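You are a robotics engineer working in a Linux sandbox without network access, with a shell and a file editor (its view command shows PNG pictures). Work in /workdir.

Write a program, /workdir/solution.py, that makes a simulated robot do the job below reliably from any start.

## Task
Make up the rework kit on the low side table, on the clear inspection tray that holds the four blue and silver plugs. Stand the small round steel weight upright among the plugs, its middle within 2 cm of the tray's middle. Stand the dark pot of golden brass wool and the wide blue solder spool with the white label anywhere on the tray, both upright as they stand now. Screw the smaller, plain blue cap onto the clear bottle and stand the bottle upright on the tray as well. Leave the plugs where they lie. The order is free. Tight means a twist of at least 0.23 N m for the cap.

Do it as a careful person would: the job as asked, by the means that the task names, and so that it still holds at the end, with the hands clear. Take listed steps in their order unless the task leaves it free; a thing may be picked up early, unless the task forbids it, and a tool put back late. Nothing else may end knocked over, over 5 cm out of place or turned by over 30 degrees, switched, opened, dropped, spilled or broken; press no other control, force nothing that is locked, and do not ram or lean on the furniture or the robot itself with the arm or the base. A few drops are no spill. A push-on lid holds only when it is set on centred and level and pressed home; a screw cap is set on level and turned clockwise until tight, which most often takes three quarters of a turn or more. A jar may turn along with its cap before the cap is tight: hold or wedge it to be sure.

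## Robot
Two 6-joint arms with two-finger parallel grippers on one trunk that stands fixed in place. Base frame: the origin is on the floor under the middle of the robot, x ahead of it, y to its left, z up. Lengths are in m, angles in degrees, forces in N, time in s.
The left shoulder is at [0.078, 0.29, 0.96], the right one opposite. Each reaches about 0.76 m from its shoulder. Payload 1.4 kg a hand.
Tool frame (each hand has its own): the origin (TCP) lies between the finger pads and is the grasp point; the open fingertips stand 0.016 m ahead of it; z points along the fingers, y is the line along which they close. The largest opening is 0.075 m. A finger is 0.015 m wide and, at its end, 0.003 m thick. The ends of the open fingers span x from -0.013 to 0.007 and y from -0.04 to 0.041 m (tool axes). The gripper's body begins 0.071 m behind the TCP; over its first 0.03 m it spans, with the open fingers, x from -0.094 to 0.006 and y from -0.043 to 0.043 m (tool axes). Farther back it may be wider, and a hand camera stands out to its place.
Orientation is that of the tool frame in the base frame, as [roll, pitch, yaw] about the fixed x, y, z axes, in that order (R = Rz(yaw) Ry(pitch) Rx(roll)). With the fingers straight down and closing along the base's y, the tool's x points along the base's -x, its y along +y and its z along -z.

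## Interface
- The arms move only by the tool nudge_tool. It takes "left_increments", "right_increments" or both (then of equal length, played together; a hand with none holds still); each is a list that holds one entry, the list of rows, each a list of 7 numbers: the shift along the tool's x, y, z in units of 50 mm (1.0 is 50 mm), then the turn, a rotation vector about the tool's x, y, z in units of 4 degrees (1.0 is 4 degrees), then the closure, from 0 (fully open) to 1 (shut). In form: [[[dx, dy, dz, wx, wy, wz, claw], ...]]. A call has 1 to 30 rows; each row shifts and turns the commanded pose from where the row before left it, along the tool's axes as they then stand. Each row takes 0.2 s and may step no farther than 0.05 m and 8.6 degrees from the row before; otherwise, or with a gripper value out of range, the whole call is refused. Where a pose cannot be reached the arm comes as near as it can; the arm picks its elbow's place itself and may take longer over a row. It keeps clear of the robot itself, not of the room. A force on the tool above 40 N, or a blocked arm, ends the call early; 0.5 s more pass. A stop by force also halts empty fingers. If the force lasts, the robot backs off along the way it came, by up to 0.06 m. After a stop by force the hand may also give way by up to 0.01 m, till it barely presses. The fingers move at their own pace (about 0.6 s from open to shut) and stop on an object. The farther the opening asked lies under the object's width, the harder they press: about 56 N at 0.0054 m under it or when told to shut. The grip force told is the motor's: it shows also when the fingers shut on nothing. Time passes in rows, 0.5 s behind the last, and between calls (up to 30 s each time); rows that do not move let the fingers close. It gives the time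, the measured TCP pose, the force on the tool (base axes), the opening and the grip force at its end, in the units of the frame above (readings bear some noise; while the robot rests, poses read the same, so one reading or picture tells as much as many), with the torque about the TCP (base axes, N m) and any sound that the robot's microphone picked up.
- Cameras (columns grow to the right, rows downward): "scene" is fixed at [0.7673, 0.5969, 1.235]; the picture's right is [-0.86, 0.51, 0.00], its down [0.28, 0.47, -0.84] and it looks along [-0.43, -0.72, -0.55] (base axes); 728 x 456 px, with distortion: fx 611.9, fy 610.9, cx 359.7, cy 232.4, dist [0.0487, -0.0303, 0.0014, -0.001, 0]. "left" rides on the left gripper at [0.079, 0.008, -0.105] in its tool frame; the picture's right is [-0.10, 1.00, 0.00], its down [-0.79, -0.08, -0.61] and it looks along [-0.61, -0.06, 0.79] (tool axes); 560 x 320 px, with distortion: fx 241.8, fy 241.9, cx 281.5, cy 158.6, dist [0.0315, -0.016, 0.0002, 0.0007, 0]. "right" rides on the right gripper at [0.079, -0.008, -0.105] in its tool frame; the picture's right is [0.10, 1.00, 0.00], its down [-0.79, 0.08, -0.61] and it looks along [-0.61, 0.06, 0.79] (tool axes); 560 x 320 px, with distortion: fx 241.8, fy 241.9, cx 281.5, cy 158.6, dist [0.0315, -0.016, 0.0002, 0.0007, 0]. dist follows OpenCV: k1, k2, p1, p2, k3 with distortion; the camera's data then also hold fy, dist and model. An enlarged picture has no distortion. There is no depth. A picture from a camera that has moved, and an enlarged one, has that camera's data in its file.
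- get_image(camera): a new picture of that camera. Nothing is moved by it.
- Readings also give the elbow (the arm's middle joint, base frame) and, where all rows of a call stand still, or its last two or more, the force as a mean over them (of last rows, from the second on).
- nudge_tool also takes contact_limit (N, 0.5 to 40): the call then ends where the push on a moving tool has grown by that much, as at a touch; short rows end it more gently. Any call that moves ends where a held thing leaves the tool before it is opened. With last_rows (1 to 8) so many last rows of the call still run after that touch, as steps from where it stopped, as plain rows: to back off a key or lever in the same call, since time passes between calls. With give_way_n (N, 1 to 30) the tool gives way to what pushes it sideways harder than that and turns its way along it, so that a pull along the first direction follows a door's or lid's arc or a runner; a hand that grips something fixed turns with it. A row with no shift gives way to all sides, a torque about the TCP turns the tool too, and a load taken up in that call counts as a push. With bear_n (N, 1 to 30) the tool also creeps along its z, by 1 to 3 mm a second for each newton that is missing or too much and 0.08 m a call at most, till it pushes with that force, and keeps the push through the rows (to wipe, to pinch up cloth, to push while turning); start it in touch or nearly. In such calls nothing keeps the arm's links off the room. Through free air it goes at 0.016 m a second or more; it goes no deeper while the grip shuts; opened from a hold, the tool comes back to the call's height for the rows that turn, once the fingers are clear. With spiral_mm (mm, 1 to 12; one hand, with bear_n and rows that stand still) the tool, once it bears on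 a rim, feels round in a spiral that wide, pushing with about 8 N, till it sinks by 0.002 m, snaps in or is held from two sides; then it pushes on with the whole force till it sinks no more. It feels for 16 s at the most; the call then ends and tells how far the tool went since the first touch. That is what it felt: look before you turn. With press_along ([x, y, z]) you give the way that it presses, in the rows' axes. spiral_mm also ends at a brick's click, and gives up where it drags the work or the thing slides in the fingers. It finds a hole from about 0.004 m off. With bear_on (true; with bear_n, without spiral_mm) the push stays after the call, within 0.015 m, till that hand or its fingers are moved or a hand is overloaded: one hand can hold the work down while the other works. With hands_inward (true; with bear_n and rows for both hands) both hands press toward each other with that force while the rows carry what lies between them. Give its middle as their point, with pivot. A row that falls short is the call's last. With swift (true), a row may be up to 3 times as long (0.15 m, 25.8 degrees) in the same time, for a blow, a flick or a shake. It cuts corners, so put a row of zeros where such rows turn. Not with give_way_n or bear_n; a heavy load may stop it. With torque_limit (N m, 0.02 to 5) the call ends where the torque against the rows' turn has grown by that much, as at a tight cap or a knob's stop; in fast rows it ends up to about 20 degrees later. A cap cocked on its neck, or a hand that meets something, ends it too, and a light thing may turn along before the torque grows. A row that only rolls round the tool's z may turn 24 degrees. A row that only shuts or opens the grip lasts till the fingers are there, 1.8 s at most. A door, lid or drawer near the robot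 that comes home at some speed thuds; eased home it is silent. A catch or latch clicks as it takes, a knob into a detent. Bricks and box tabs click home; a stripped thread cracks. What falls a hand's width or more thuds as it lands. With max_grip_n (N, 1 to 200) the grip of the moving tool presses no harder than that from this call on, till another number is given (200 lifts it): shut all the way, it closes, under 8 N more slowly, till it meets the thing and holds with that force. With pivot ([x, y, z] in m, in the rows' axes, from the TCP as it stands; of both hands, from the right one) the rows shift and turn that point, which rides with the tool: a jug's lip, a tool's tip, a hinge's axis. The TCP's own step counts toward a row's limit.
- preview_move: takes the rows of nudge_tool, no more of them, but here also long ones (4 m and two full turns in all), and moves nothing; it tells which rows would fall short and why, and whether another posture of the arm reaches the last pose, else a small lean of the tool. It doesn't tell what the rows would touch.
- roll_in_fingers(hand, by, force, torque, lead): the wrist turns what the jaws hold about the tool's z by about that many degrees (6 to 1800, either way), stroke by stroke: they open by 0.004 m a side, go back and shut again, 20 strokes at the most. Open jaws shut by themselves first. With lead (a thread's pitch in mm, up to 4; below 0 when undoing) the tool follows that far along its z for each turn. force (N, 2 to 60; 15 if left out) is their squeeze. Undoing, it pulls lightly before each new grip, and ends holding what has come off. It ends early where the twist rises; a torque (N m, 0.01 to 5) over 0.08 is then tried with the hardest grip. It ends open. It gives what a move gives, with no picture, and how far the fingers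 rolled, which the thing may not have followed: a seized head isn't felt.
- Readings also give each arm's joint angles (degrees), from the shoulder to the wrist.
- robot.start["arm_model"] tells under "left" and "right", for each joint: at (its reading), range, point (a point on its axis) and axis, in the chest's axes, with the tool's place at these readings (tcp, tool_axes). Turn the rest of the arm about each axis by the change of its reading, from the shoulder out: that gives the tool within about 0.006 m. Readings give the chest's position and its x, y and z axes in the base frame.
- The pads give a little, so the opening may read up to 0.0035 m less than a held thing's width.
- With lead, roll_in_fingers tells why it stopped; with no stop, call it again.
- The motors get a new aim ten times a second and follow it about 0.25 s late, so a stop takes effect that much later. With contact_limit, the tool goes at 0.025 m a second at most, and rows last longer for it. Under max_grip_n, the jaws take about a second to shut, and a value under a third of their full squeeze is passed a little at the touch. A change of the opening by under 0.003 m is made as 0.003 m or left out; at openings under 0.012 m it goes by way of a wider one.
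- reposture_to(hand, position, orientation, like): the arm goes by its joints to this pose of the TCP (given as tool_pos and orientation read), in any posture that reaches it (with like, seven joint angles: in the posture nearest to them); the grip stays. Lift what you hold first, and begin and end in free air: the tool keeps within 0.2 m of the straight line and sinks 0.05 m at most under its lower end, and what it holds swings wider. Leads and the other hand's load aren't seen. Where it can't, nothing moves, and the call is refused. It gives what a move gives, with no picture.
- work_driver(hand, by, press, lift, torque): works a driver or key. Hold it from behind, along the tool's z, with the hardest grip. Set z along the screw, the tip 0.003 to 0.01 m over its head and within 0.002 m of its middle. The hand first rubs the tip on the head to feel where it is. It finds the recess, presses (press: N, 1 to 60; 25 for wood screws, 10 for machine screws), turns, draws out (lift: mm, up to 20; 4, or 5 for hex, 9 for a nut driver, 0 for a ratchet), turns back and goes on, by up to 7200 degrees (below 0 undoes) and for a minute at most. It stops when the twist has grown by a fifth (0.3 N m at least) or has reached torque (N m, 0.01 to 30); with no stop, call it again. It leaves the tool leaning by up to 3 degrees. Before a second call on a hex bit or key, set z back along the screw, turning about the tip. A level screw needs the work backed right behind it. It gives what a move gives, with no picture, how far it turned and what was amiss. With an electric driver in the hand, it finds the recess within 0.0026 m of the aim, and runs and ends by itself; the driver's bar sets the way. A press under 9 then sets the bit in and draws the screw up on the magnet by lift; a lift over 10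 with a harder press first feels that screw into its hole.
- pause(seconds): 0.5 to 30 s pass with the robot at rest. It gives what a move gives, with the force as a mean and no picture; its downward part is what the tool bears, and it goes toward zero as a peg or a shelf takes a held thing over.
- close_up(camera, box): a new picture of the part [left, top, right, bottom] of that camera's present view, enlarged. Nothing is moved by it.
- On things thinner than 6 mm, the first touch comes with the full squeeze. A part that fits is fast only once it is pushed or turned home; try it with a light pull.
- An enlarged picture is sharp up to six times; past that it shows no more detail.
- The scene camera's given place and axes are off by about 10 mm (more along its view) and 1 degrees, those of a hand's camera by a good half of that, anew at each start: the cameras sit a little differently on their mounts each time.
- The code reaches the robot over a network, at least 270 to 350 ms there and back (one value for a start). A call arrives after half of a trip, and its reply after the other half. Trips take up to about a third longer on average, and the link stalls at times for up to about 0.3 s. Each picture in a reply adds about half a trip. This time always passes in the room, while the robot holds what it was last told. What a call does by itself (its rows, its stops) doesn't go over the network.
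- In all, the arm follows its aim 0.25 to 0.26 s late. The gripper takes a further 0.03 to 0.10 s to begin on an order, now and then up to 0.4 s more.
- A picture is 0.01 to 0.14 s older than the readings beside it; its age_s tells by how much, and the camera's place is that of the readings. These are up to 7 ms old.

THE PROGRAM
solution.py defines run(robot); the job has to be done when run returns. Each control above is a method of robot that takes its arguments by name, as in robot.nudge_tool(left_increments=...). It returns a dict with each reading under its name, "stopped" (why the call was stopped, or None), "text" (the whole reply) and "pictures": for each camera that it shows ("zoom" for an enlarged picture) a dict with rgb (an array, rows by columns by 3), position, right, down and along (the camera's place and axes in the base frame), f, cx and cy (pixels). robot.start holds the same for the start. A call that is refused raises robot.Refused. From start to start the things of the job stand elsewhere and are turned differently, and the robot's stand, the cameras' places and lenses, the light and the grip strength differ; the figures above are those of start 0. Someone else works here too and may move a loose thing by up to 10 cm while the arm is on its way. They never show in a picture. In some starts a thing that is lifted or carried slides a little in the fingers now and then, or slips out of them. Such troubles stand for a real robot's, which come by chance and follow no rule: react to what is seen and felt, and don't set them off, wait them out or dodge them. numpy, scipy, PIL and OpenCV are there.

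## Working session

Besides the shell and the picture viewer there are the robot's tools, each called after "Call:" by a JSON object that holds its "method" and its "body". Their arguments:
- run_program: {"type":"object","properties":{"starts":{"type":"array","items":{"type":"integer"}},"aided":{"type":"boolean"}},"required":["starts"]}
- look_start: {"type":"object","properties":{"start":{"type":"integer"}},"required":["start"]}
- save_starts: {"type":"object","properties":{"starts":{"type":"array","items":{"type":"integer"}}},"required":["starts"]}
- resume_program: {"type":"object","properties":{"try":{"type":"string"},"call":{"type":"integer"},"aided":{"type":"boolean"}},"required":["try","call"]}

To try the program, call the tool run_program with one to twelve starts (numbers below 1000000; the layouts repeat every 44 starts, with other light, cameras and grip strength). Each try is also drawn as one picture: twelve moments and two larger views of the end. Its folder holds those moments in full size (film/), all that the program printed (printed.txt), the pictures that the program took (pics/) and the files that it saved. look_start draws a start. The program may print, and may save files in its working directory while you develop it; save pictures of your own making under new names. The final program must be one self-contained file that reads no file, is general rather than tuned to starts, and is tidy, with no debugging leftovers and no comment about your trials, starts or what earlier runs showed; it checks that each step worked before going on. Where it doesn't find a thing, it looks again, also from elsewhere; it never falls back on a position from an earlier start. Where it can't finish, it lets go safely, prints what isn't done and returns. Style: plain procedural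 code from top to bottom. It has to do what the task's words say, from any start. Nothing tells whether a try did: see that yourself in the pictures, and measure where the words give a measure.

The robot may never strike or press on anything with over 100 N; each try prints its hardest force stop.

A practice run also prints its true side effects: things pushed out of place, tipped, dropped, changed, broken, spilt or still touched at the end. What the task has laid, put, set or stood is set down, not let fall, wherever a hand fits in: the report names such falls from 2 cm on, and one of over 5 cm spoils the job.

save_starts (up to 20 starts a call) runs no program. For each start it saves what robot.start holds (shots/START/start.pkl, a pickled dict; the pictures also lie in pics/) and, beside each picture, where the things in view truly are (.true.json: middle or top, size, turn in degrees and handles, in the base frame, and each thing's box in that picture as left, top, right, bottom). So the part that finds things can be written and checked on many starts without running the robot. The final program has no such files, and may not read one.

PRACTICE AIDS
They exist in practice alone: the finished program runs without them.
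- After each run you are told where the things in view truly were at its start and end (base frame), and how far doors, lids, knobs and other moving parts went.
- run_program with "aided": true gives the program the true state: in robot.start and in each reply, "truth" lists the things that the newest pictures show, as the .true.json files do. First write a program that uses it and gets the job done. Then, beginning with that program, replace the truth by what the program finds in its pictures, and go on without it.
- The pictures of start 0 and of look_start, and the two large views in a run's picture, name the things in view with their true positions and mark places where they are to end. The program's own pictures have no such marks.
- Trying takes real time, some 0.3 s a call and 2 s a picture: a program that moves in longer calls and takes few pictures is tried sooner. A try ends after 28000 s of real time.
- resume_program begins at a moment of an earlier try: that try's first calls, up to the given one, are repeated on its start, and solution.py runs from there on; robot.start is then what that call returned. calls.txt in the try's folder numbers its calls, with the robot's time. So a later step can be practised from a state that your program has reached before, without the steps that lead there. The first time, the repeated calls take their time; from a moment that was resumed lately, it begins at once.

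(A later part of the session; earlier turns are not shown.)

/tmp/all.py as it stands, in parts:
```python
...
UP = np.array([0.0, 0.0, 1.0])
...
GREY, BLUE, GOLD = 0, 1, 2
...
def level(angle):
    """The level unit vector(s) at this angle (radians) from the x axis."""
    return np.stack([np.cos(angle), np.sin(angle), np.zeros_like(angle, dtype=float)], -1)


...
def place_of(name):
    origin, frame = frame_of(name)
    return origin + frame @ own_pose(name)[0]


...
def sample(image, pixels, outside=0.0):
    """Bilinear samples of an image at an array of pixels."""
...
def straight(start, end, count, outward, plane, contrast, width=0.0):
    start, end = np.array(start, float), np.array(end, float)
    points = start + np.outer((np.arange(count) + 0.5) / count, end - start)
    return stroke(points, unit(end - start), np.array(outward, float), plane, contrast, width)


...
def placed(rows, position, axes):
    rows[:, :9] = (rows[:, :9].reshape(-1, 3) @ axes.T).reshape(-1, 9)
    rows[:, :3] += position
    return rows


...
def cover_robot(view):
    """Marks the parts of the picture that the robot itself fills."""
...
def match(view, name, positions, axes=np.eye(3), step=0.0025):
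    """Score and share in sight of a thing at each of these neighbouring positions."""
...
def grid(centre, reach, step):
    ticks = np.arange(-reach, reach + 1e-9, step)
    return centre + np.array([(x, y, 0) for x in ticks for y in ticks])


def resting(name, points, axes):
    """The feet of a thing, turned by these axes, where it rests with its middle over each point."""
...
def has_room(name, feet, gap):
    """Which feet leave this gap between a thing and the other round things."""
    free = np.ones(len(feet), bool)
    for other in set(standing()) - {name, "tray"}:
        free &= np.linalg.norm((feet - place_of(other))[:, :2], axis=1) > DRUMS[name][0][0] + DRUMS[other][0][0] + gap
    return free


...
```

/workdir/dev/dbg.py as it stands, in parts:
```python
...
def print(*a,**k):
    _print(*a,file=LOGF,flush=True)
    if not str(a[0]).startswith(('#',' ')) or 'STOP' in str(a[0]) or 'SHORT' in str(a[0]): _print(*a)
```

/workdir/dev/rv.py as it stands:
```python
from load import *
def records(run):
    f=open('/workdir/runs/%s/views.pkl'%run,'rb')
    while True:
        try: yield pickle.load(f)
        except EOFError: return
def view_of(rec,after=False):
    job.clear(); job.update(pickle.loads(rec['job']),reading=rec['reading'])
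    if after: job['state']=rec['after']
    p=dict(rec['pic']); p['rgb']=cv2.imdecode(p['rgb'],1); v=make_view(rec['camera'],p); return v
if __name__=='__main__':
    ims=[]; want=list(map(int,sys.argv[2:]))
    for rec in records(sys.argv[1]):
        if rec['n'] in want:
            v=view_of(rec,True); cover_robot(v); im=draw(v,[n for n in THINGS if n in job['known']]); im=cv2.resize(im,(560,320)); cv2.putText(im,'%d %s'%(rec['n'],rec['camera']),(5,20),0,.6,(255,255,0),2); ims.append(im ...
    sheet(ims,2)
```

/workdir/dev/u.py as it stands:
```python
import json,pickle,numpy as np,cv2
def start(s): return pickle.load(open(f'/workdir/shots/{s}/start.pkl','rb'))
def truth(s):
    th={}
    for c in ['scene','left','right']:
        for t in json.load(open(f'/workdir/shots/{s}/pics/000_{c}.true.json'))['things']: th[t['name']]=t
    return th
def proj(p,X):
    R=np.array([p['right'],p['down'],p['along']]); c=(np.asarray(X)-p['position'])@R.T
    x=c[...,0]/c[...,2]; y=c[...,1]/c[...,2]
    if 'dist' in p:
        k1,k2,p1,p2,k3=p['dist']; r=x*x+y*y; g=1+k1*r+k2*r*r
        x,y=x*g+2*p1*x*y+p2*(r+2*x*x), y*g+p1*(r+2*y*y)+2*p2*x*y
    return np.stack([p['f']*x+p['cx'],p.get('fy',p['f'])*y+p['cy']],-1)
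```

```bash
cd /workdir/dev; export OMP_NUM_THREADS=1 OPENBLAS_NUM_THREADS=1; cat > ws0.py <<'E'
# sample of review triples
from rv import *
import os,random
random.seed(1); out=[]
for run in sorted(r for r in os.listdir('/workdir/runs') if r[:3] in('033','034')):
    R=list(records(run)); tr=[R[i:i+3] for i in range(len(R)-2) if [r['camera'] for r in R[i:i+3]]==['scene','left','right'] and R[i+2]['n']==R[i]['n']+2 and R[i]['n']<330]
    tr=[t for t in tr if 'weight' in (j:=pickle.loads(t[2]['job']))['known'] and 'weight' not in j['held']]
    out+=[(run,t) for t in tr[:1]+random.sample(tr[1:],4)]
pickle.dump(out,open('/tmp/ws.pkl','wb')); print(len(out))
E
python ws0.py; cat > ws1.py <<'E'
from rv import *
import load
G=load.__dict__; old=G['outline']
def streaks(near,n,m,span):
    a=np.arctan2(near[1],near[0]); steep=np.hypot(*near[:2])/np.linalg.norm(near)
    if steep<.4: return []
    return [straight(.0158*level(a+d)+.004*UP,.0158*level(a+d)+.023*UP,m,level(a+np.pi/2),GREY,0) for d in np.arcsin(np.linspace(-span,span,n))]
def make(n,m,span):
    def outline(name,eye,position,axes):
        rows=old(name,eye,position,axes)
        if name!='weight' or not n: return rows
        p=streaks((eye-position)@axes,n,m,span)
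        return np.vstack([rows,placed(np.vstack(p),position,axes)]) if p else rows
    return outline
def scan(vs,centre):
    F=[];S=[]
    for middle in grid(centre,.09,.06):
        feet=resting('weight',grid(middle,.03,.003),np.eye(3)); feet=feet[has_room('weight',feet,-.01)&(feet[:,2]<.6705)]
        if len(feet): F.append(feet); S.append(np.array([match(v,'weight',feet,np.eye(3),.003) for v in vs]))
    return np.vstack(F),np.concatenate(S,2)
if __name__=='__main__':
    V=[(0,0,0),(7,3,.75),(7,6,.75)]; res={v:[] for v in V}
    for run,t in pickle.load(open('/tmp/ws.pkl','rb')):
        vs=[]
        for rec in t: v=view_of(rec,True); cover_robot(v); vs.append(v)
        p=place_of('weight')
        for k in V:
            G['outline']=make(*k); F,S=scan(vs,np.r_[p[:2],.66]); res[k].append((np.linalg.norm((F-p)[:,:2],axis=1).astype('f2'),S.astype('f2'),p[2]>.665))
    pickle.dump(res,open('/tmp/ws1.pkl','wb'))
E
time python ws1.py; cat > ws2.py <<'E'
import pickle,numpy as np
np.set_printoptions(linewidth=200,suppress=True,precision=2)
for k,R in pickle.load(open('/tmp/ws1.pkl','rb')).items():
  for ch in(.2,.26,.32):
    o=[]
    for d,S,tray in R:
        S=S.astype(float); e=(S[:,0]-ch*np.minimum(S[:,1]/.6,1)).sum(0); o.append((e[d<.005].max(),e[d>.02].max(),tray))
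    o=np.array(o); t=o[:,2]>0
    print(k,ch,'tray here',np.percentile(o[t,0],[0,5,25,50]),'table',np.percentile(o[~t,0],[0,25,50]),'else',np.percentile(o[:,1],[50,90,100]),'margin',np.percentile(o[:,0]-o[:,1],[0,5,25,50]))
E
python ws2.py
```

```text
120
(0, 0, 0) 0.2 tray here [0.17 0.2  0.35 0.43] table [0.42 0.65 0.81] else [0.11 0.23 0.42] margin [-0.05  0.07  0.25  0.38]
(0, 0, 0) 0.26 tray here [0.04 0.11 0.2  0.28] table [0.3  0.47 0.63] else [0.   0.13 0.3 ] margin [-0.06  0.07  0.22  0.34]
(0, 0, 0) 0.32 tray here [-0.14 -0.03  0.07  0.14] table [0.12 0.3  0.45] else [-0.08  0.08  0.2 ] margin [-0.1   0.    0.19  0.28]
(7, 3, 0.75) 0.2 tray here [0.12 0.23 0.32 0.41] table [0.11 0.34 0.45] else [0.04 0.18 0.38] margin [-0.07  0.09  0.25  0.39]
(7, 3, 0.75) 0.26 tray here [-0.    0.11  0.2   0.28] table [-0.07  0.19  0.28] else [-0.03  0.09  0.26] margin [-0.07  0.07  0.19  0.31]
(7, 3, 0.75) 0.32 tray here [-0.12 -0.05  0.07  0.14] table [-0.24  0.01  0.1 ] else [-0.11  0.04  0.15] margin [-0.16  0.01  0.12  0.24]
(7, 6, 0.75) 0.2 tray here [0.08 0.22 0.3  0.41] table [-0.22  0.12  0.22] else [0.05 0.22 0.4 ] margin [-0.25 -0.01  0.16  0.28]
(7, 6, 0.75) 0.26 tray here [-0.04  0.08  0.18  0.28] table [-0.4  -0.06  0.05] else [-0.01  0.12  0.29] margin [-0.36 -0.1   0.1   0.23]
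(7, 6, 0.75) 0.32 tray here [-0.16 -0.09  0.05  0.13] table [-0.58 -0.24 -0.1 ] else [-0.08  0.05  0.2 ] margin [-0.51 -0.17  0.01  0.18]
real	1m0.899s
user	1m0.607s
sys	0m0.536s
```

```bash
cd /workdir; ls; wc -l src/*.py; ls dev | head -80; ls runs | tail -5
```

```text
bak
dev
pics
runs
shots
solution.py
src
start0
summ.py
summ2.py
   307 src/a_head.py
   415 src/b_vision.py
   158 src/c_body.py
   358 src/d_plan.py
   135 src/e_move.py
   265 src/f_look.py
   191 src/g_act.py
   166 src/h_cap.py
    89 src/z_run.py
  2084 total
build.sh
cal1.pkl
cal1.py
cal2.py
dbg.py
fing.py
fit0.py
fs.py
fv.py
g1.py
g2.py
gi.py
hh.py
hh2.py
hs.py
kin.py
load.py
log.sh
m1.pkl
m1.py
m10.py
m11.py
m12.py
m13.py
m2.py
m3.py
m4.py
m5.py
m6.py
m7.py
m8.py
m9.py
mem.py
p1.py
p2.py
p3.py
p4.py
p5.py
p6.py
p7.py
p8.py
pl.py
play.py
prof.py
rr.py
rr2.py
rr3.py
rv.py
side.py
snap.py
sum.py
t1.py
t2.py
t3.py
t4.py
u.py
w1.py
w2.py
w3.py
ws0.py
ws1.py
ws2.py
wv.py
x1.py
x10.py
x11.py
x12.py
x13.py
x14.py
x2.py
x3.py
x4.py
x5.py
x6.py
x7.py
x8.py
x9.py
035_start44
035_start45
035_start46
035_start52
035_start62
```

```bash
cd /workdir; cat src/a_head.py src/b_vision.py
```

```text
"""Makes up the rework kit on the inspection tray."""
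import itertools

import cv2
import numpy as np
from scipy.spatial.transform import Rotation

# ----------------------------------------------------------------------------------------------
# Dimensions (metres and degrees)
# ----------------------------------------------------------------------------------------------
UP = np.array([0.0, 0.0, 1.0])
HANDS = ("left", "right")
CAMERAS = ("scene", *HANDS)
ARM_BASE = {"left": np.array([0.06, 0.3, 0.96]), "right": np.array([0.06, -0.3, 0.96])}
SHOULDER_OUT, UPPER_ARM, FOREARM, WRIST_LINK, ELBOW_BEND = 0.02, 0.264, 0.2522, 0.074, 13.75
WRIST_TO_TCP = np.array([0.0435, 0.0, 0.1666])
CAMERA_ON_TOOL = np.array([0.079, 0.0, -0.105])
FULL_OPENING = 0.075

TABLE_TOP = 0.66
TRAY_HALF = np.array([0.151, 0.106])
TRAY_FLOOR, TRAY_CROSS, TRAY_RIBS, TRAY_RIM, PLUG_TOP = 0.004, 0.01, 0.013, 0.016, 0.024
QUADRANTS = np.array([(a, b) for a in (-1, 1) for b in (-1, 1)])
PLUG_PLACES, BAYS = QUADRANTS * [0.04, 0.055], QUADRANTS * [0.098, 0.0515]

# The boxes that the tray and its plugs are made of: x and y of the middle, half sizes, top, and margin to keep.
TRAY_PARTS = [(0, 0, *TRAY_HALF, TRAY_FLOOR, 0.002),
              (0, 0, TRAY_HALF[0], 0.002, TRAY_CROSS, 0.005), (0, 0, 0.002, TRAY_HALF[1], TRAY_CROSS, 0.005),
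              *[(0, s * (TRAY_HALF[1] - 0.0025), TRAY_HALF[0], 0.0025, TRAY_RIM, 0.003) for s in (-1, 1)],
              *[(s * (TRAY_HALF[0] - 0.0025), 0, 0.0025, TRAY_HALF[1], TRAY_RIM, 0.003) for s in (-1, 1)],
              *[(x, y, 0.0095, 0.025, PLUG_TOP, 0.005) for x, y in PLUG_PLACES]]

# The inspection machine, from the floor under its drawer's knob; x points into it. Its reel and
# its stiff tape hang over the side table.
KNOB_HEIGHT, CABINET_TOP, CABINET_HALF, TAPE_HALF = 0.652, 0.727, 0.307, 0.012
REEL = np.array([-0.428, 0.118, 1.175])
END_PLATE = np.array([(-0.105, 0.064, 0.855), (-0.01, 0.064, 0.876)])
TAPE = np.array([(-0.428, 0.127, 1.067), (-0.374, 0.126, 1.008), (-0.312, 0.117, 0.956), (-0.232, 0.099, 0.92),
                 (-0.127, 0.08, 0.882), (-0.041, 0.063, 0.876), (0.1, 0.055, 0.874)])

# Each round thing is a stack of drums: radius, bottom, top.
DRUMS = {
    "cap": [(0.0235, 0.0, 0.026)],
    "spool": [(0.0338, 0.037, 0.04), (0.0338, 0.0, 0.003), (0.029, 0.003, 0.037)],
    "pot": [(0.0275, 0.0, 0.025), (0.02, 0.025, 0.036)],
    "weight": [(0.0158, 0.0, 0.027), (0.0096, 0.036, 0.043), (0.005, 0.027, 0.036)],
    "bottle": [(0.0343, 0.0, 0.09), (0.018, 0.113, 0.136), (0.029, 0.09, 0.113)],
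    "capped bottle": [(0.0343, 0.0, 0.09), (0.0235, 0.118, 0.144), (0.029, 0.09, 0.113)],
}
THINGS = list(DRUMS) + ["tray"]

# Picture planes, and the drums whose outline shows in them: drum, plane, contrast (0: either way).
GREY, BLUE, GOLD = 0, 1, 2
OUTLINES = {
    "cap": [(0, BLUE, 1)],
    "spool": [(0, BLUE, 1), (1, BLUE, 1)],
    "pot": [(0, GREY, -1)],
    "weight": [(0, GREY, 0), (1, GREY, 0)],
    "bottle": [(0, GREY, 0)],
    "capped bottle": [(0, GREY, 0), (1, BLUE, 1)],
}
# An outline's score in one picture that chance alone may give, and the evidence that makes a find.
CHANCE = {"cap": 0.5, "spool": 0.48, "pot": 0.55, "weight": 0.26, "bottle": 0.26, "capped bottle": 0.42,
          "tray": 0.3, "machine": 0.25}
FOUND = 0.35

# All that the program knows: the robot, its last readings, the estimate and its covariance, ...
job = {}


# ----------------------------------------------------------------------------------------------
# Geometry of the arms
# ----------------------------------------------------------------------------------------------
def turn(vector):
    return Rotation.from_rotvec(vector).as_matrix()


def turn_vector(matrix):
    return Rotation.from_matrix(matrix).as_rotvec()


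def level(angle):
    """The level unit vector(s) at this angle (radians) from the x axis."""
    return np.stack([np.cos(angle), np.sin(angle), np.zeros_like(angle, dtype=float)], -1)


def unit(vector):
    return vector / (np.linalg.norm(vector, axis=-1, keepdims=True) + 1e-12)


def tool_axes(heading, tilt):
    """Fingers leaning from straight down toward the heading, closing along a level line."""
    ahead, lean = level(np.radians(heading)), np.radians(np.asarray(tilt, float))[..., None]
    z = ahead * np.sin(lean) - UP * np.cos(lean)
    y = np.cross(UP, ahead)
    return np.stack([np.cross(y, z), y, z], -1)


def pose_of(way):
    """A way is a tool pose with level jaws, as x, y, z, heading and tilt."""
    return way[..., :3], tool_axes(way[..., 3], way[..., 4])


def way_of(position, axes):
    ahead = np.cross(axes[:, 1], UP)
    return np.r_[position, np.degrees([np.arctan2(ahead[1], ahead[0]), np.arctan2(axes[:, 2] @ ahead, -axes[2, 2])])]


def shifted(ways, lift, back=0.0):
    """Ways raised, and drawn back against their heading."""
    shifts = np.asarray(lift)[..., None] * UP - np.asarray(back)[..., None] * level(np.radians(ways[..., 3]))
    return np.concatenate([ways[..., :3] + shifts, ways[..., 3:]], -1)


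def rolled(way, angles):
    """A way turned clockwise about the vertical by each of these angles."""
    return way - np.outer(angles, [0, 0, 0, 1, 0])


def bearing(hand, points):
    offset = points[..., :3] - ARM_BASE[hand]
    return np.degrees(np.arctan2(offset[..., 1], offset[..., 0]))


def other_hand(hand):
    return HANDS[1 - HANDS.index(hand)]


def posture(hand, position, axes):
    """Inverse kinematics for one pose or many: joint angles, joint places and joint axes."""
    wrist = position - axes @ WRIST_TO_TCP
    base = ARM_BASE[hand] + 0 * wrist
    swing = np.arctan2((wrist - base)[..., 1], (wrist - base)[..., 0])
    out, across, z = level(swing), level(swing + np.pi / 2), axes[..., 2] + 0 * wrist
    side = (z * across).sum(-1)
    link = unit(z - side[..., None] * across)
    shoulder, fourth = base + SHOULDER_OUT * out, wrist - WRIST_LINK * link
    far, high = ((fourth - shoulder) * out).sum(-1), (fourth - shoulder)[..., 2]
    cosine = (far ** 2 + high ** 2 - UPPER_ARM ** 2 - FOREARM ** 2) / (2 * UPPER_ARM * FOREARM)
    bend = np.arccos(np.clip(cosine, -1, 1))
    lift = np.arctan2(far, high) - np.arctan2(FOREARM * np.sin(bend), UPPER_ARM + FOREARM * np.cos(bend))
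    elbow = shoulder + UPPER_ARM * (np.sin(lift)[..., None] * out + np.cos(lift)[..., None] * UP)
    pitch = np.arctan2((link * out).sum(-1), link[..., 2]) % (2 * np.pi)
    fifth = np.cross(across, link)
    roll = np.arctan2((axes[..., 0] * np.cross(z, fifth)).sum(-1), (axes[..., 0] * fifth).sum(-1))
    bend = bend + np.radians(ELBOW_BEND)
    angles = np.degrees(np.stack([swing, lift, bend, pitch - lift - bend, -np.arcsin(side), roll], -1))
    places = np.stack([base, shoulder, elbow, fourth, wrist, wrist], -2)
    directions = np.stack([UP + 0 * wrist, across, across, across, fifth, z], -2)
    return angles, places, directions


def read_pose(hand):
    """The tool's pose as the motors tell it."""
    reading = job["reading"]
    axes = Rotation.from_euler("xyz", reading[hand + "_orientation"], degrees=True).as_matrix()
    return np.array(reading[hand + "_tool_pos"], float), axes


# ----------------------------------------------------------------------------------------------
# The estimate: errors of the arms and cameras, and the poses of the things, with one covariance
# ----------------------------------------------------------------------------------------------
SPREADS = {"scene": [0.012] * 3 + [0.02] * 3}
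for _hand in HANDS:
    SPREADS[_hand + " joints"] = np.radians([1.0, 2.0, 2.0, 3.0, 3.0, 4.0])
    SPREADS[_hand + " play"] = np.radians([0.15, 0.12, 0.15, 0.25, 0.25, 0.25])
    SPREADS[_hand + " sag"] = np.radians([1.0, 1.0, 1.0])
    SPREADS[_hand + " mount"] = [0.005] * 3 + [0.009] * 3
for _name in THINGS:
    SPREADS[_name] = [0.03, 0.03, 0.0003, 0.002, 0.002, 0.1 if _name == "tray" else 0.002]
_ends = np.cumsum([len(spread) for spread in SPREADS.values()])
SLOT = {key: slice(end - len(SPREADS[key]), end) for key, end in zip(SPREADS, _ends)}
STATE_SIZE = _ends[-1]
USUAL_SAG = np.radians([0.7, 0.5, 2.0])


def reset_estimate():
    job.update(state=np.zeros(STATE_SIZE), axes={}, known=set(), held={}, lost={}, fallen=set(), imagined={})
    job["cover"] = np.diag(np.concatenate(list(SPREADS.values())) ** 2)
    for hand in HANDS:
        job["state"][SLOT[hand + " sag"]] = USUAL_SAG


def loosen(key, spread):
    """Forgets how this part of the estimate hangs on the others, and gives it a new spread."""
    job["cover"][SLOT[key], :] = 0
    job["cover"][:, SLOT[key]] = 0
    job["cover"][SLOT[key], SLOT[key]] = np.diag(np.square(spread))


def widen(key, spread):
    job["cover"][SLOT[key], SLOT[key]] += np.diag(np.square(spread))


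def frame_of(name):
    """The frame in which a thing's pose is kept: the tool's while it is held, else the base's."""
    return true_pose(job["held"][name]) if name in job["held"] else (np.zeros(3), np.eye(3))


def put(name, position, axes=np.eye(3), spread=None):
    """Enters a thing into the estimate at this pose of its foot."""
    origin, frame = frame_of(name)
    job["state"][SLOT[name]] = np.r_[(position - origin) @ frame, np.zeros(3)]
    job["axes"][name] = frame.T @ axes
    loosen(name, SPREADS[name] if spread is None else spread)
    job["known"].add(name)
    job["lost"].pop(name, None)


def own_pose(name):
    state = job["state"][SLOT[name]]
    return state[:3].copy(), turn(state[3:]) @ job["axes"][name]


def place_of(name):
    origin, frame = frame_of(name)
    return origin + frame @ own_pose(name)[0]


def axes_of(name):
    return frame_of(name)[1] @ own_pose(name)[1]


def lean_of(name):
    return np.degrees(np.arccos(min(axes_of(name)[2, 2], 1.0)))


def standing():
    return [name for name in THINGS if name in job["known"] and name not in job["held"]]


def load_of(hand):
    return [name for name, holder in job["held"].items() if holder == hand]


def joint_errors(hand, position, axes):
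    """For one pose or many: the joints' errors, the loads that make three of them sag, their places and axes."""
    state = job["state"]
    _, places, directions = posture(hand, position, axes)
    hand_mass, arm_mass = position - axes @ [0.04, 0, 0.15], places[..., 2:4, :].mean(-2)
    levers = sum(weights * (mass[..., None, :] - places[..., 1:4, :])
                 for mass, weights in ((hand_mass, 1.2), (arm_mass, np.array([[1.5], [1.5], [0]]))))
    load = (levers * np.cross(directions[..., 1:4, :], UP)).sum(-1)
    errors = state[SLOT[hand + " joints"]] + state[SLOT[hand + " play"]] + 0 * places[..., 0]
    errors[..., 1:4] += state[SLOT[hand + " sag"]] * load
    return errors, load, places, directions


def as_read(hand, positions, axes):
    """Near enough, the poses that the motors read when the tool is truly at these."""
    errors, _, places, directions = joint_errors(hand, positions, axes)
    spins = -errors[..., None] * directions
    return positions + np.cross(spins, positions[:, None] - places).sum(1), turn(spins.sum(1)) @ axes


def arm_error(hand, position, axes):
    """The rigid motion (turn, shift) from a read pose to the true one, and its derivatives."""
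    errors, load, places, directions = joint_errors(hand, position, axes)
    spin, shift, twists = np.eye(3), np.zeros(3), np.zeros((6, 6))
    for j in range(6):
        place, direction = spin @ places[j] + shift, spin @ directions[j]
        twists[:, j] = np.r_[np.cross(place, direction), direction]
        step = turn(direction * errors[j])
        spin, shift = step @ spin, step @ (shift - place) + place
    slopes = np.zeros((6, STATE_SIZE))
    slopes[:, SLOT[hand + " joints"]] = slopes[:, SLOT[hand + " play"]] = twists
    slopes[:, SLOT[hand + " sag"]] = twists[:, 1:4] * load
    return spin, shift, slopes


def true_pose(hand):
    position, axes = read_pose(hand)
    spin, shift, _ = arm_error(hand, position, axes)
    return spin @ position + shift, spin @ axes


def present_way(hand):
    return way_of(*true_pose(hand))


def motor_pose(hand, position, axes):
    """The pose that the motors have to read for the tool to be truly at this one."""
    read = position, axes
    for _ in range(4):
        spin, shift, _ = arm_error(hand, *read)
        read = spin.T @ (position - shift), spin.T @ axes
    return read


def camera_pose(view):
    """A view's true place and axes, and the derivatives of its twist by the estimate."""
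    state, camera = job["state"], view["camera"]
    if np.array_equal(state, view.get("posed by")):
        return view["pose"]
    if camera == "scene":
        key, frame = "scene", np.eye(3)
        spin, shift, slopes = np.eye(3), np.zeros(3), np.zeros((6, STATE_SIZE))
    else:
        key, frame = camera + " mount", view["tool"][1]
        spin, shift, slopes = arm_error(camera, *view["tool"])
    error = state[SLOT[key]]
    eye = spin @ (view["place"] + frame @ error[:3]) + shift
    axes = spin @ turn(frame @ error[3:]) @ view["axes"]
    frame = spin @ frame
    slopes[:, SLOT[key]] = np.block([[frame, np.cross(eye, frame.T).T], [np.zeros((3, 3)), frame]])
    view["posed by"], view["pose"] = state.copy(), (eye, axes, slopes)
    return view["pose"]


# ----------------------------------------------------------------------------------------------
# Pictures, and the outlines that the things are expected to show in them
# ----------------------------------------------------------------------------------------------
def make_view(camera, picture):
    """An undistorted picture with its planes and with the camera's pose as read."""
    rgb, f = picture["rgb"], picture["f"]
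    covered = np.zeros(rgb.shape[:2], np.uint8)
    if "dist" in picture:
        lens = np.array([[f, 0, picture["cx"]], [0, picture["fy"], picture["cy"]], [0, 0, 1]])
        square = np.array([[f, 0, picture["cx"]], [0, f, picture["cy"]], [0, 0, 1]])
        maps = cv2.initUndistortRectifyMap(lens, np.array(picture["dist"], float), None, square,
                                           rgb.shape[1::-1], cv2.CV_32FC1)
        rgb = cv2.remap(rgb, *maps, cv2.INTER_LINEAR, borderMode=cv2.BORDER_REPLICATE)
        covered = cv2.remap(covered, *maps, cv2.INTER_NEAREST, borderValue=1)
    smooth = cv2.GaussianBlur(rgb.astype(np.float32), (0, 0), 0.7)
    smooth *= 170 / max(np.percentile(smooth.mean(2), 90), 60)
    red, green, blue = cv2.split(smooth)
    planes = cv2.merge([(red + green + blue) / 3, np.maximum(blue - np.maximum(red, green), 0),
                        np.maximum(np.minimum(red, 1.3 * green) - 1.3 * blue, 0)])
    u, _, vt = np.linalg.svd(np.array([picture["right"], picture["down"], picture["along"]]).T)
    view = {"camera": camera, "planes": planes, "border": covered, "covered": covered.copy(), "fields": {},
            "f": f, "centre": np.array([picture["cx"], picture["cy"]]),
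            "place": np.array(picture["position"], float), "axes": u @ vt}
    if camera != "scene":
        view["tool"], view["opening"] = read_pose(camera), job["reading"][camera + "_grip_width"]
< truncated lines 335-456 >
... DRUMS[name][1:2]}.get(name, DRUMS[name]):
            if other != drum:
                rows = rows[~behind_drum(rows[:, :3], near, other, -0.0003)]
        parts.append(rows)
    if name == "pot":
        rows = ring(0.0232, 0.0255, 24, GOLD, 1)
        parts.append(rows[~behind_drum(rows[:, :3], near, DRUMS[name][1], 0.0)])
    if name == "bottle":
        parts += [ring(0.0169, 0.136, 48, GREY, -1, 0.0022)]
        parts += flanks((0.018, 0.115), (0.018, 0.134), 4, near, GREY, 0)
        parts += flanks((0.0308, 0.099), (0.0195, 0.111), 4, near, GREY, 0)
    return placed(np.vstack(parts), position, axes)


def behind_machine(points, eye):
    middles, axes, halves = job["machine boxes"]
    eyes, slowness = (eye - middles[:, None]) @ axes, 1 / ((points - eye) @ axes + 1e-12)
    centres, spans = -eyes * slowness, halves[:, None] * abs(slowness)
    return (np.maximum((centres - spans).max(2), 0) < np.minimum((centres + spans).min(2), 1)).any(0)


def unhidden(points, eye, name):
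    """Which points of one thing the machine and the other things leave in sight."""
    free, rays = np.ones(len(points), bool), unit(points - eye)
    if "machine" in job and name != "machine":
        free = ~behind_machine(points, eye)
    for other in job["known"] - {name, "tray"}:
        position, axes = place_of(other), axes_of(other)
        for drum in DRUMS[other]:
            middle = position + axes[:, 2] * (drum[1] + drum[2]) / 2 - eye
            if middle @ middle - (rays @ middle).max(initial=0) ** 2 < 0.06 ** 2:
                free &= ~behind_drum((points - position) @ axes, (eye - position) @ axes, drum, 0.002)
    return free


def in_picture(view, rows, pose):
    """Pixels, outward normals and pixels per metre across the outline, for outline rows."""
    pixels, depth = project(view, rows[:, :3], pose)
    along = project(view, rows[:, :3] + 1e-4 * rows[:, 3:6], pose)[0] - pixels
    normals = unit(along[:, ::-1] * [1, -1])
    across = ((project(view, rows[:, :3] + 1e-4 * rows[:, 6:9], pose)[0] - pixels) * normals).sum(1) / 1e-4
    return pixels, normals * np.where(across < 0, -1, 1)[:, None], abs(across), depth


def is_covered(view, pixels):
    return sample(view["covered"], pixels, 1) > 0


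def cover_robot(view):
    """Marks the parts of the picture that the robot itself fills."""
    pose = camera_pose(view)
    covered = view["covered"]
    covered[:3], covered[-3:], covered[:, :3], covered[:, -3:] = 1, 1, 1, 1
    for hand in HANDS:
        position, axes = true_pose(hand)
        if hand == view["camera"]:
            slack = 0.0015 + 2 * np.sqrt(job["cover"].diagonal()[SLOT[hand + " mount"]][:3].max())
            y = view["opening"] / 2
            blocks = [[(x, s * (y + out), z) for x, out, z in FINGER_CORNERS] for s in (-1, 1)]
            blocks.append(list(itertools.product((-0.094, 0.007), (-0.06, 0.06), (-0.057, -0.08))))
            for corners in blocks:
                hull = cv2.convexHull(project(view, position + np.array(corners) @ axes.T, pose)[0].astype(np.int32))
                cv2.fillConvexPoly(covered, hull, 1)
                cv2.polylines(covered, [hull], True, 1, int(2 * slack * view["f"] / 0.13) + 1)
        else:
            centres, radii = arm_spheres(hand, position[None], axes[None], FULL_OPENING)
            pixels, depths = project(view, centres[0], pose)
            for pixel, depth, radius in zip(pixels, depths, radii):
                if depth > 0.05:
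                    cv2.circle(covered, pixel.astype(int).tolist(), int(view["f"] * (radius + 0.008) / depth), 1, -1)


# ----------------------------------------------------------------------------------------------
# Finding things by their outlines, and refining the estimate from their edges
# ----------------------------------------------------------------------------------------------
def edge_fields(view, blur):
    """Edge directions in thousandths, widened by the blur: signed for each plane, then unsigned for grey."""
    blur = 2 ** (round(2 * np.log2(max(blur, 1.0))) / 2)
    scale = min(1.415 / blur, 1.0)
    if blur not in view["fields"]:
        planes = cv2.GaussianBlur(view["planes"], (0, 0), blur / 3)
        gx, gy = (cv2.Sobel(planes, cv2.CV_32F, a, 1 - a) * (view["covered"] == 0)[..., None] / 8 for a in (1, 0))
        x, y = gx[..., GREY], gy[..., GREY]
        gx, gy, squares = (cv2.GaussianBlur(cv2.resize(image, None, fx=scale, fy=scale, interpolation=cv2.INTER_AREA),
                                            (0, 0), blur * scale)
                           for image in (gx, gy, cv2.merge([x * x + y * y, x * x - y * y, 2 * x * y])))
        size = np.sqrt(gx ** 2 + gy ** 2 + (7 / blur) ** 2)
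        fields = [-np.dstack([gx[..., k], gy[..., k]]) / size[..., k, None] for k in (GREY, BLUE, GOLD)]
        fields.append(squares[..., 1:] / (squares[..., :1] + 6.25 / blur))
        view["fields"][blur] = [np.int16(1000 * field) for field in fields]
    return view["fields"][blur], scale


def agreement(view, rows, pixels, normals, blur):
    """How well the picture's edges run along outline rows put at these pixels (sets by rows)."""
    (fields, scale), result = edge_fields(view, blur), np.zeros(pixels.shape[:2], np.float32)
    unsigned = (rows[:, 10] == 0) | (rows[:, 11] > 0)
    doubled = np.column_stack([normals[:, 0] ** 2 - normals[:, 1] ** 2, 2 * normals[:, 0] * normals[:, 1]])
    wanted = np.float32(np.where(unsigned[:, None], doubled, normals * rows[:, 10:11]) / 1000)
    kinds = np.where(unsigned, 3, rows[:, 9])
    for kind, field in enumerate(fields):
        chosen = kinds == kind
        if chosen.any():
            values = sample(field, (pixels[:, chosen] + 0.5) * scale - 0.5)
            result[:, chosen] = values[..., 0] * wanted[chosen, 0] + values[..., 1] * wanted[chosen, 1]
    return result


def match(view, name, positions, axes=np.eye(3), step=0.0025):
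    """Score and share in sight of a thing at each of these neighbouring positions."""
    pose, middle = camera_pose(view), positions.mean(0)
    rows = outline(name, pose[0], middle, axes)
    if not len(rows):
        return np.zeros((2, len(positions)))
    free = unhidden(rows[:, :3], pose[0], name)
    if name == "machine" and (middle - pose[0]) @ axes[:, 0] < 0.05:
        free &= rows[:, 2] > CABINET_TOP + 0.01
    _, normals, _, depth = in_picture(view, rows, pose)
    pixels = project(view, rows[None, :, :3] + (positions - middle)[:, None], pose)[0]
    shows = ~is_covered(view, pixels) & free & (depth > 0.04)
    blur = 0.6 * step * view["f"] / max(np.median(depth), 0.05)
    total = (agreement(view, rows, pixels, normals, blur) * shows).sum(1)
    return total / np.maximum(shows.sum(1), 0.6 * len(rows)), shows.mean(1)


def evidence(views, name, positions, axes, step):
    """By how much the views' scores pass what chance gives, each counting as far as it has the thing in sight."""
    scores, shares = np.array([match(view, name, positions, axes, step) for view in views]).transpose(1, 0, 2)
    return (scores - CHANCE[name] * np.minimum(shares / 0.6, 1)).sum(0)


def grid(centre, reach, step):
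    ticks = np.arange(-reach, reach + 1e-9, step)
    return centre + np.array([(x, y, 0) for x in ticks for y in ticks])


def resting(name, points, axes):
    """The feet of a thing, turned by these axes, where it rests with its middle over each point."""
    radius, middle = DRUMS[name][0][0], max(drum[2] for drum in DRUMS[name]) / 2
    feet = (points - middle * axes[:, 2]) * [1, 1, 0]
    rims = np.vstack([ring(radius, height, 48, 0, 0)[:, :3] for height in (0, DRUMS[name][0][2])]) @ axes.T
    feet[:, 2] = TABLE_TOP - rims[:, 2].min()
    if "tray" in job["known"]:
        rims = rims[rims[:, 2] < rims[:, 2].min() + PLUG_TOP]
        offsets = np.float32((feet[:, None] + rims - place_of("tray")) @ axes_of("tray"))
        for x, y, a, b, top, _ in TRAY_PARTS:
            over = (abs(offsets[..., 0] - x) < a) & (abs(offsets[..., 1] - y) < b)
            feet[:, 2] = np.maximum(feet[:, 2], np.where(over, TABLE_TOP + top - rims[:, 2], 0).max(1))
    return feet


def search(views, name, centre, reach, axes, step):
    """The best evidence for a round thing at rest within reach of a centre, and its foot and axes there.

    It is more likely to be at the centre itself, and less likely to be perched on the tray's rim or on a plug.
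    """
    best = (-np.inf, centre, axes)
    tiles, lowest = int(np.ceil(reach / 0.03)), TABLE_TOP + DRUMS[name][0][0] * np.hypot(*axes[:2, 2])
    for middle in grid(centre, reach * (1 - 1 / tiles), 2 * reach / tiles):
        feet = resting(name, grid(middle, reach / tiles, step), axes)
        feet = feet[has_room(name, feet, -0.01)]
        if len(feet):
            scores = evidence(views, name, feet, axes, step) + 0.25 * (np.linalg.norm((feet - centre)[:, :2], axis=1) < 0.007)
            scores -= 20 * np.maximum(feet[:, 2] - lowest - TRAY_CROSS, 0)
            best = max(best, (scores.max(), feet[scores.argmax()], axes), key=lambda found: found[0])
    return best


def has_room(name, feet, gap):
    """Which feet leave this gap between a thing and the other round things."""
    free = np.ones(len(feet), bool)
    for other in set(standing()) - {name, "tray"}:
        free &= np.linalg.norm((feet - place_of(other))[:, :2], axis=1) > DRUMS[name][0][0] + DRUMS[other][0][0] + gap
    return free


def predict(view, names):
    """Outline rows in sight, their pixels, normals, scales and derivatives, and whose they are."""
    pose = eye, axes, twists = camera_pose(view)
    parts = []
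    for index, name in enumerate(names):
        if name == "fingers":
            hand, rows = view["camera"], placed(finger_outline(view["opening"]), *true_pose(view["camera"]))
        else:
            hand, rows = job["held"].get(name), outline(name, eye, place_of(name), axes_of(name))
        rows = rows[unhidden(rows[:, :3], eye, name) & ((rows[:, :3] - eye) @ axes[:, 2] > 0.04)]
        points = rows[:, :3]
        relative = (arm_error(hand, *read_pose(hand))[2] if hand else 0) - twists
        motion = relative[:3] + np.cross(relative[3:].T, points[:, None]).transpose(0, 2, 1)
        if name != "fingers":
            frame = frame_of(name)[1]
            spins = np.cross(frame.T, (points - place_of(name))[:, None]).transpose(0, 2, 1)
            motion[:, :, SLOT[name]] = np.concatenate([frame + 0 * spins, spins], 2)
        local, motion = (points - eye) @ axes, axes.T @ motion
        slopes = (motion[:, :2] - (local[:, :2] / local[:, 2:])[..., None] * motion[:, 2:]) * view["f"]
        parts.append((rows, *in_picture(view, rows, pose), slopes / local[:, 2, None, None], np.full(len(rows), index)))
    return [np.concatenate(column) for column in zip(*parts)]


def align(view, names, rounds=5):
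    """Moves the estimate, within its covariance, to where the outlines best meet the picture."""
    start, root = job["state"].copy(), np.linalg.cholesky(job["cover"])
    random, best = np.random.default_rng(0), np.zeros(STATE_SIZE)
    for narrowing in 0.45 ** np.arange(rounds):
        rows, pixels, normals, _, _, slopes, owner = predict(view, names)
        if not len(rows):
            break
        shifts = slopes.reshape(-1, STATE_SIZE) @ root
        _, sizes, ways = np.linalg.svd(shifts / np.sqrt(len(rows)), full_matrices=False)
        if sizes[0] * narrowing < 0.7:
            break
        ways = ways[:10]
        draws = 1.3 * narrowing * random.standard_normal((4000 if sizes[0] * narrowing > 5 else 800, len(ways))) @ ways
        draws[0] = 0
        moved = np.float32(pixels) + (np.float32(draws) @ np.float32(shifts.T)).reshape(len(draws), -1, 2)
        fits = agreement(view, rows, moved, normals, min(sizes[0] * narrowing / 4, 4))
        if "fingers" not in names:
            fits *= ~is_covered(view, moved)
        scores = (fits * np.where(rows[:, 9] == GREY, 0.5, 1.0)).sum(1) - 0.7 * ((best + draws) ** 2).sum(1)
        best = best + draws[scores.argmax()]
        job["state"] = start + root @ best


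def edge_offsets(view, rows, pixels, normals, scale, reach):
    """How far outward of each outline row the picture's edge lies, and whether there is one."""
    ticks = np.arange(-reach - 0.5, reach + 0.6, 0.5)
    is_line = rows[:, 11:] > 0
    gap = np.where(is_line, rows[:, 11:] * scale[:, None] / 2 + 1.2, 1.0)
    each = np.arange(len(rows))
    inner, middle, outer = (sample(view["planes"], pixels[:, None] + (ticks + k * gap)[..., None] * normals[:, None])
                            [each, :, rows[:, 9].astype(int)] for k in (-1, 0, 1))
    response = np.where(is_line, middle - (inner + outer) / 2, inner - outer)
    response = np.where(rows[:, 10:11] == 0, abs(response), response * rows[:, 10:11])
    peak = np.argmax((response * np.exp(-0.5 * (ticks / reach) ** 2))[:, 1:-1], 1) + 1
    before, top, after = (response[each, peak + k] for k in (-1, 0, 1))
    offsets = ticks[peak] + 0.25 * np.clip((before - after) / np.minimum(before - 2 * top + after, -1e-6), -3, 3)
    return offsets, top > 5


def refine(view, names, start):
    """One update of the estimate and its covariance from the edges of the named things."""
    prior = np.linalg.inv(job["cover"])
    extra = 3 * len(names)
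    for share in (1.0, 0.7, 0.5, 0.35, 0.25):
        rows, pixels, normals, scale, depth, slopes, owner = predict(view, names)
        if not len(rows):
            return
        per_mm = view["f"] / np.median(depth) / 1000
        reach = max(share * max(4 * per_mm, 4), 2)
        offsets, usable = edge_offsets(view, rows, pixels, normals, scale, reach)
        is_finger = np.array(names)[owner] == "fingers"
        usable &= is_finger | ~is_covered(view, pixels)
        # Each thing's outline may also lie a little wide or to one side in this one picture.
        bias = np.zeros((len(rows), len(names), 3))
        bias[np.arange(len(rows)), owner] = np.column_stack([rows[:, 11] == 0, normals])
        bias *= (0.25 + 0.0002 * view["f"] / depth)[:, None, None]
        design = np.hstack([(slopes * normals[..., None]).sum(1), bias.reshape(len(rows), -1)])
        noise = (0.6 + 0.0004 * view["f"] / depth) * np.where((rows[:, 10] == 0) | (rows[:, 11] > 0.003), 2.5, 1)
        known = np.block([[prior, np.zeros((STATE_SIZE, extra))], [np.zeros((extra, STATE_SIZE)), np.eye(extra)]])
        pull, step = known @ np.r_[start - job["state"], np.zeros(extra)], np.zeros(STATE_SIZE + extra)
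        for slack in reach * np.array([1.0, 0.6, 0.4, 0.3]):
            misfit = (offsets - design @ step) / np.maximum(slack, noise)
            weighted = design.T * (usable / (1 + misfit ** 2) ** 2 / noise ** 2)
            step = np.linalg.solve(weighted @ design + known, weighted @ offsets + pull)
        job["state"] = job["state"] + step[:STATE_SIZE]
    cover = np.linalg.inv(weighted @ design + known)[:STATE_SIZE, :STATE_SIZE]
    job["cover"] = (cover + cover.T) / 2
```

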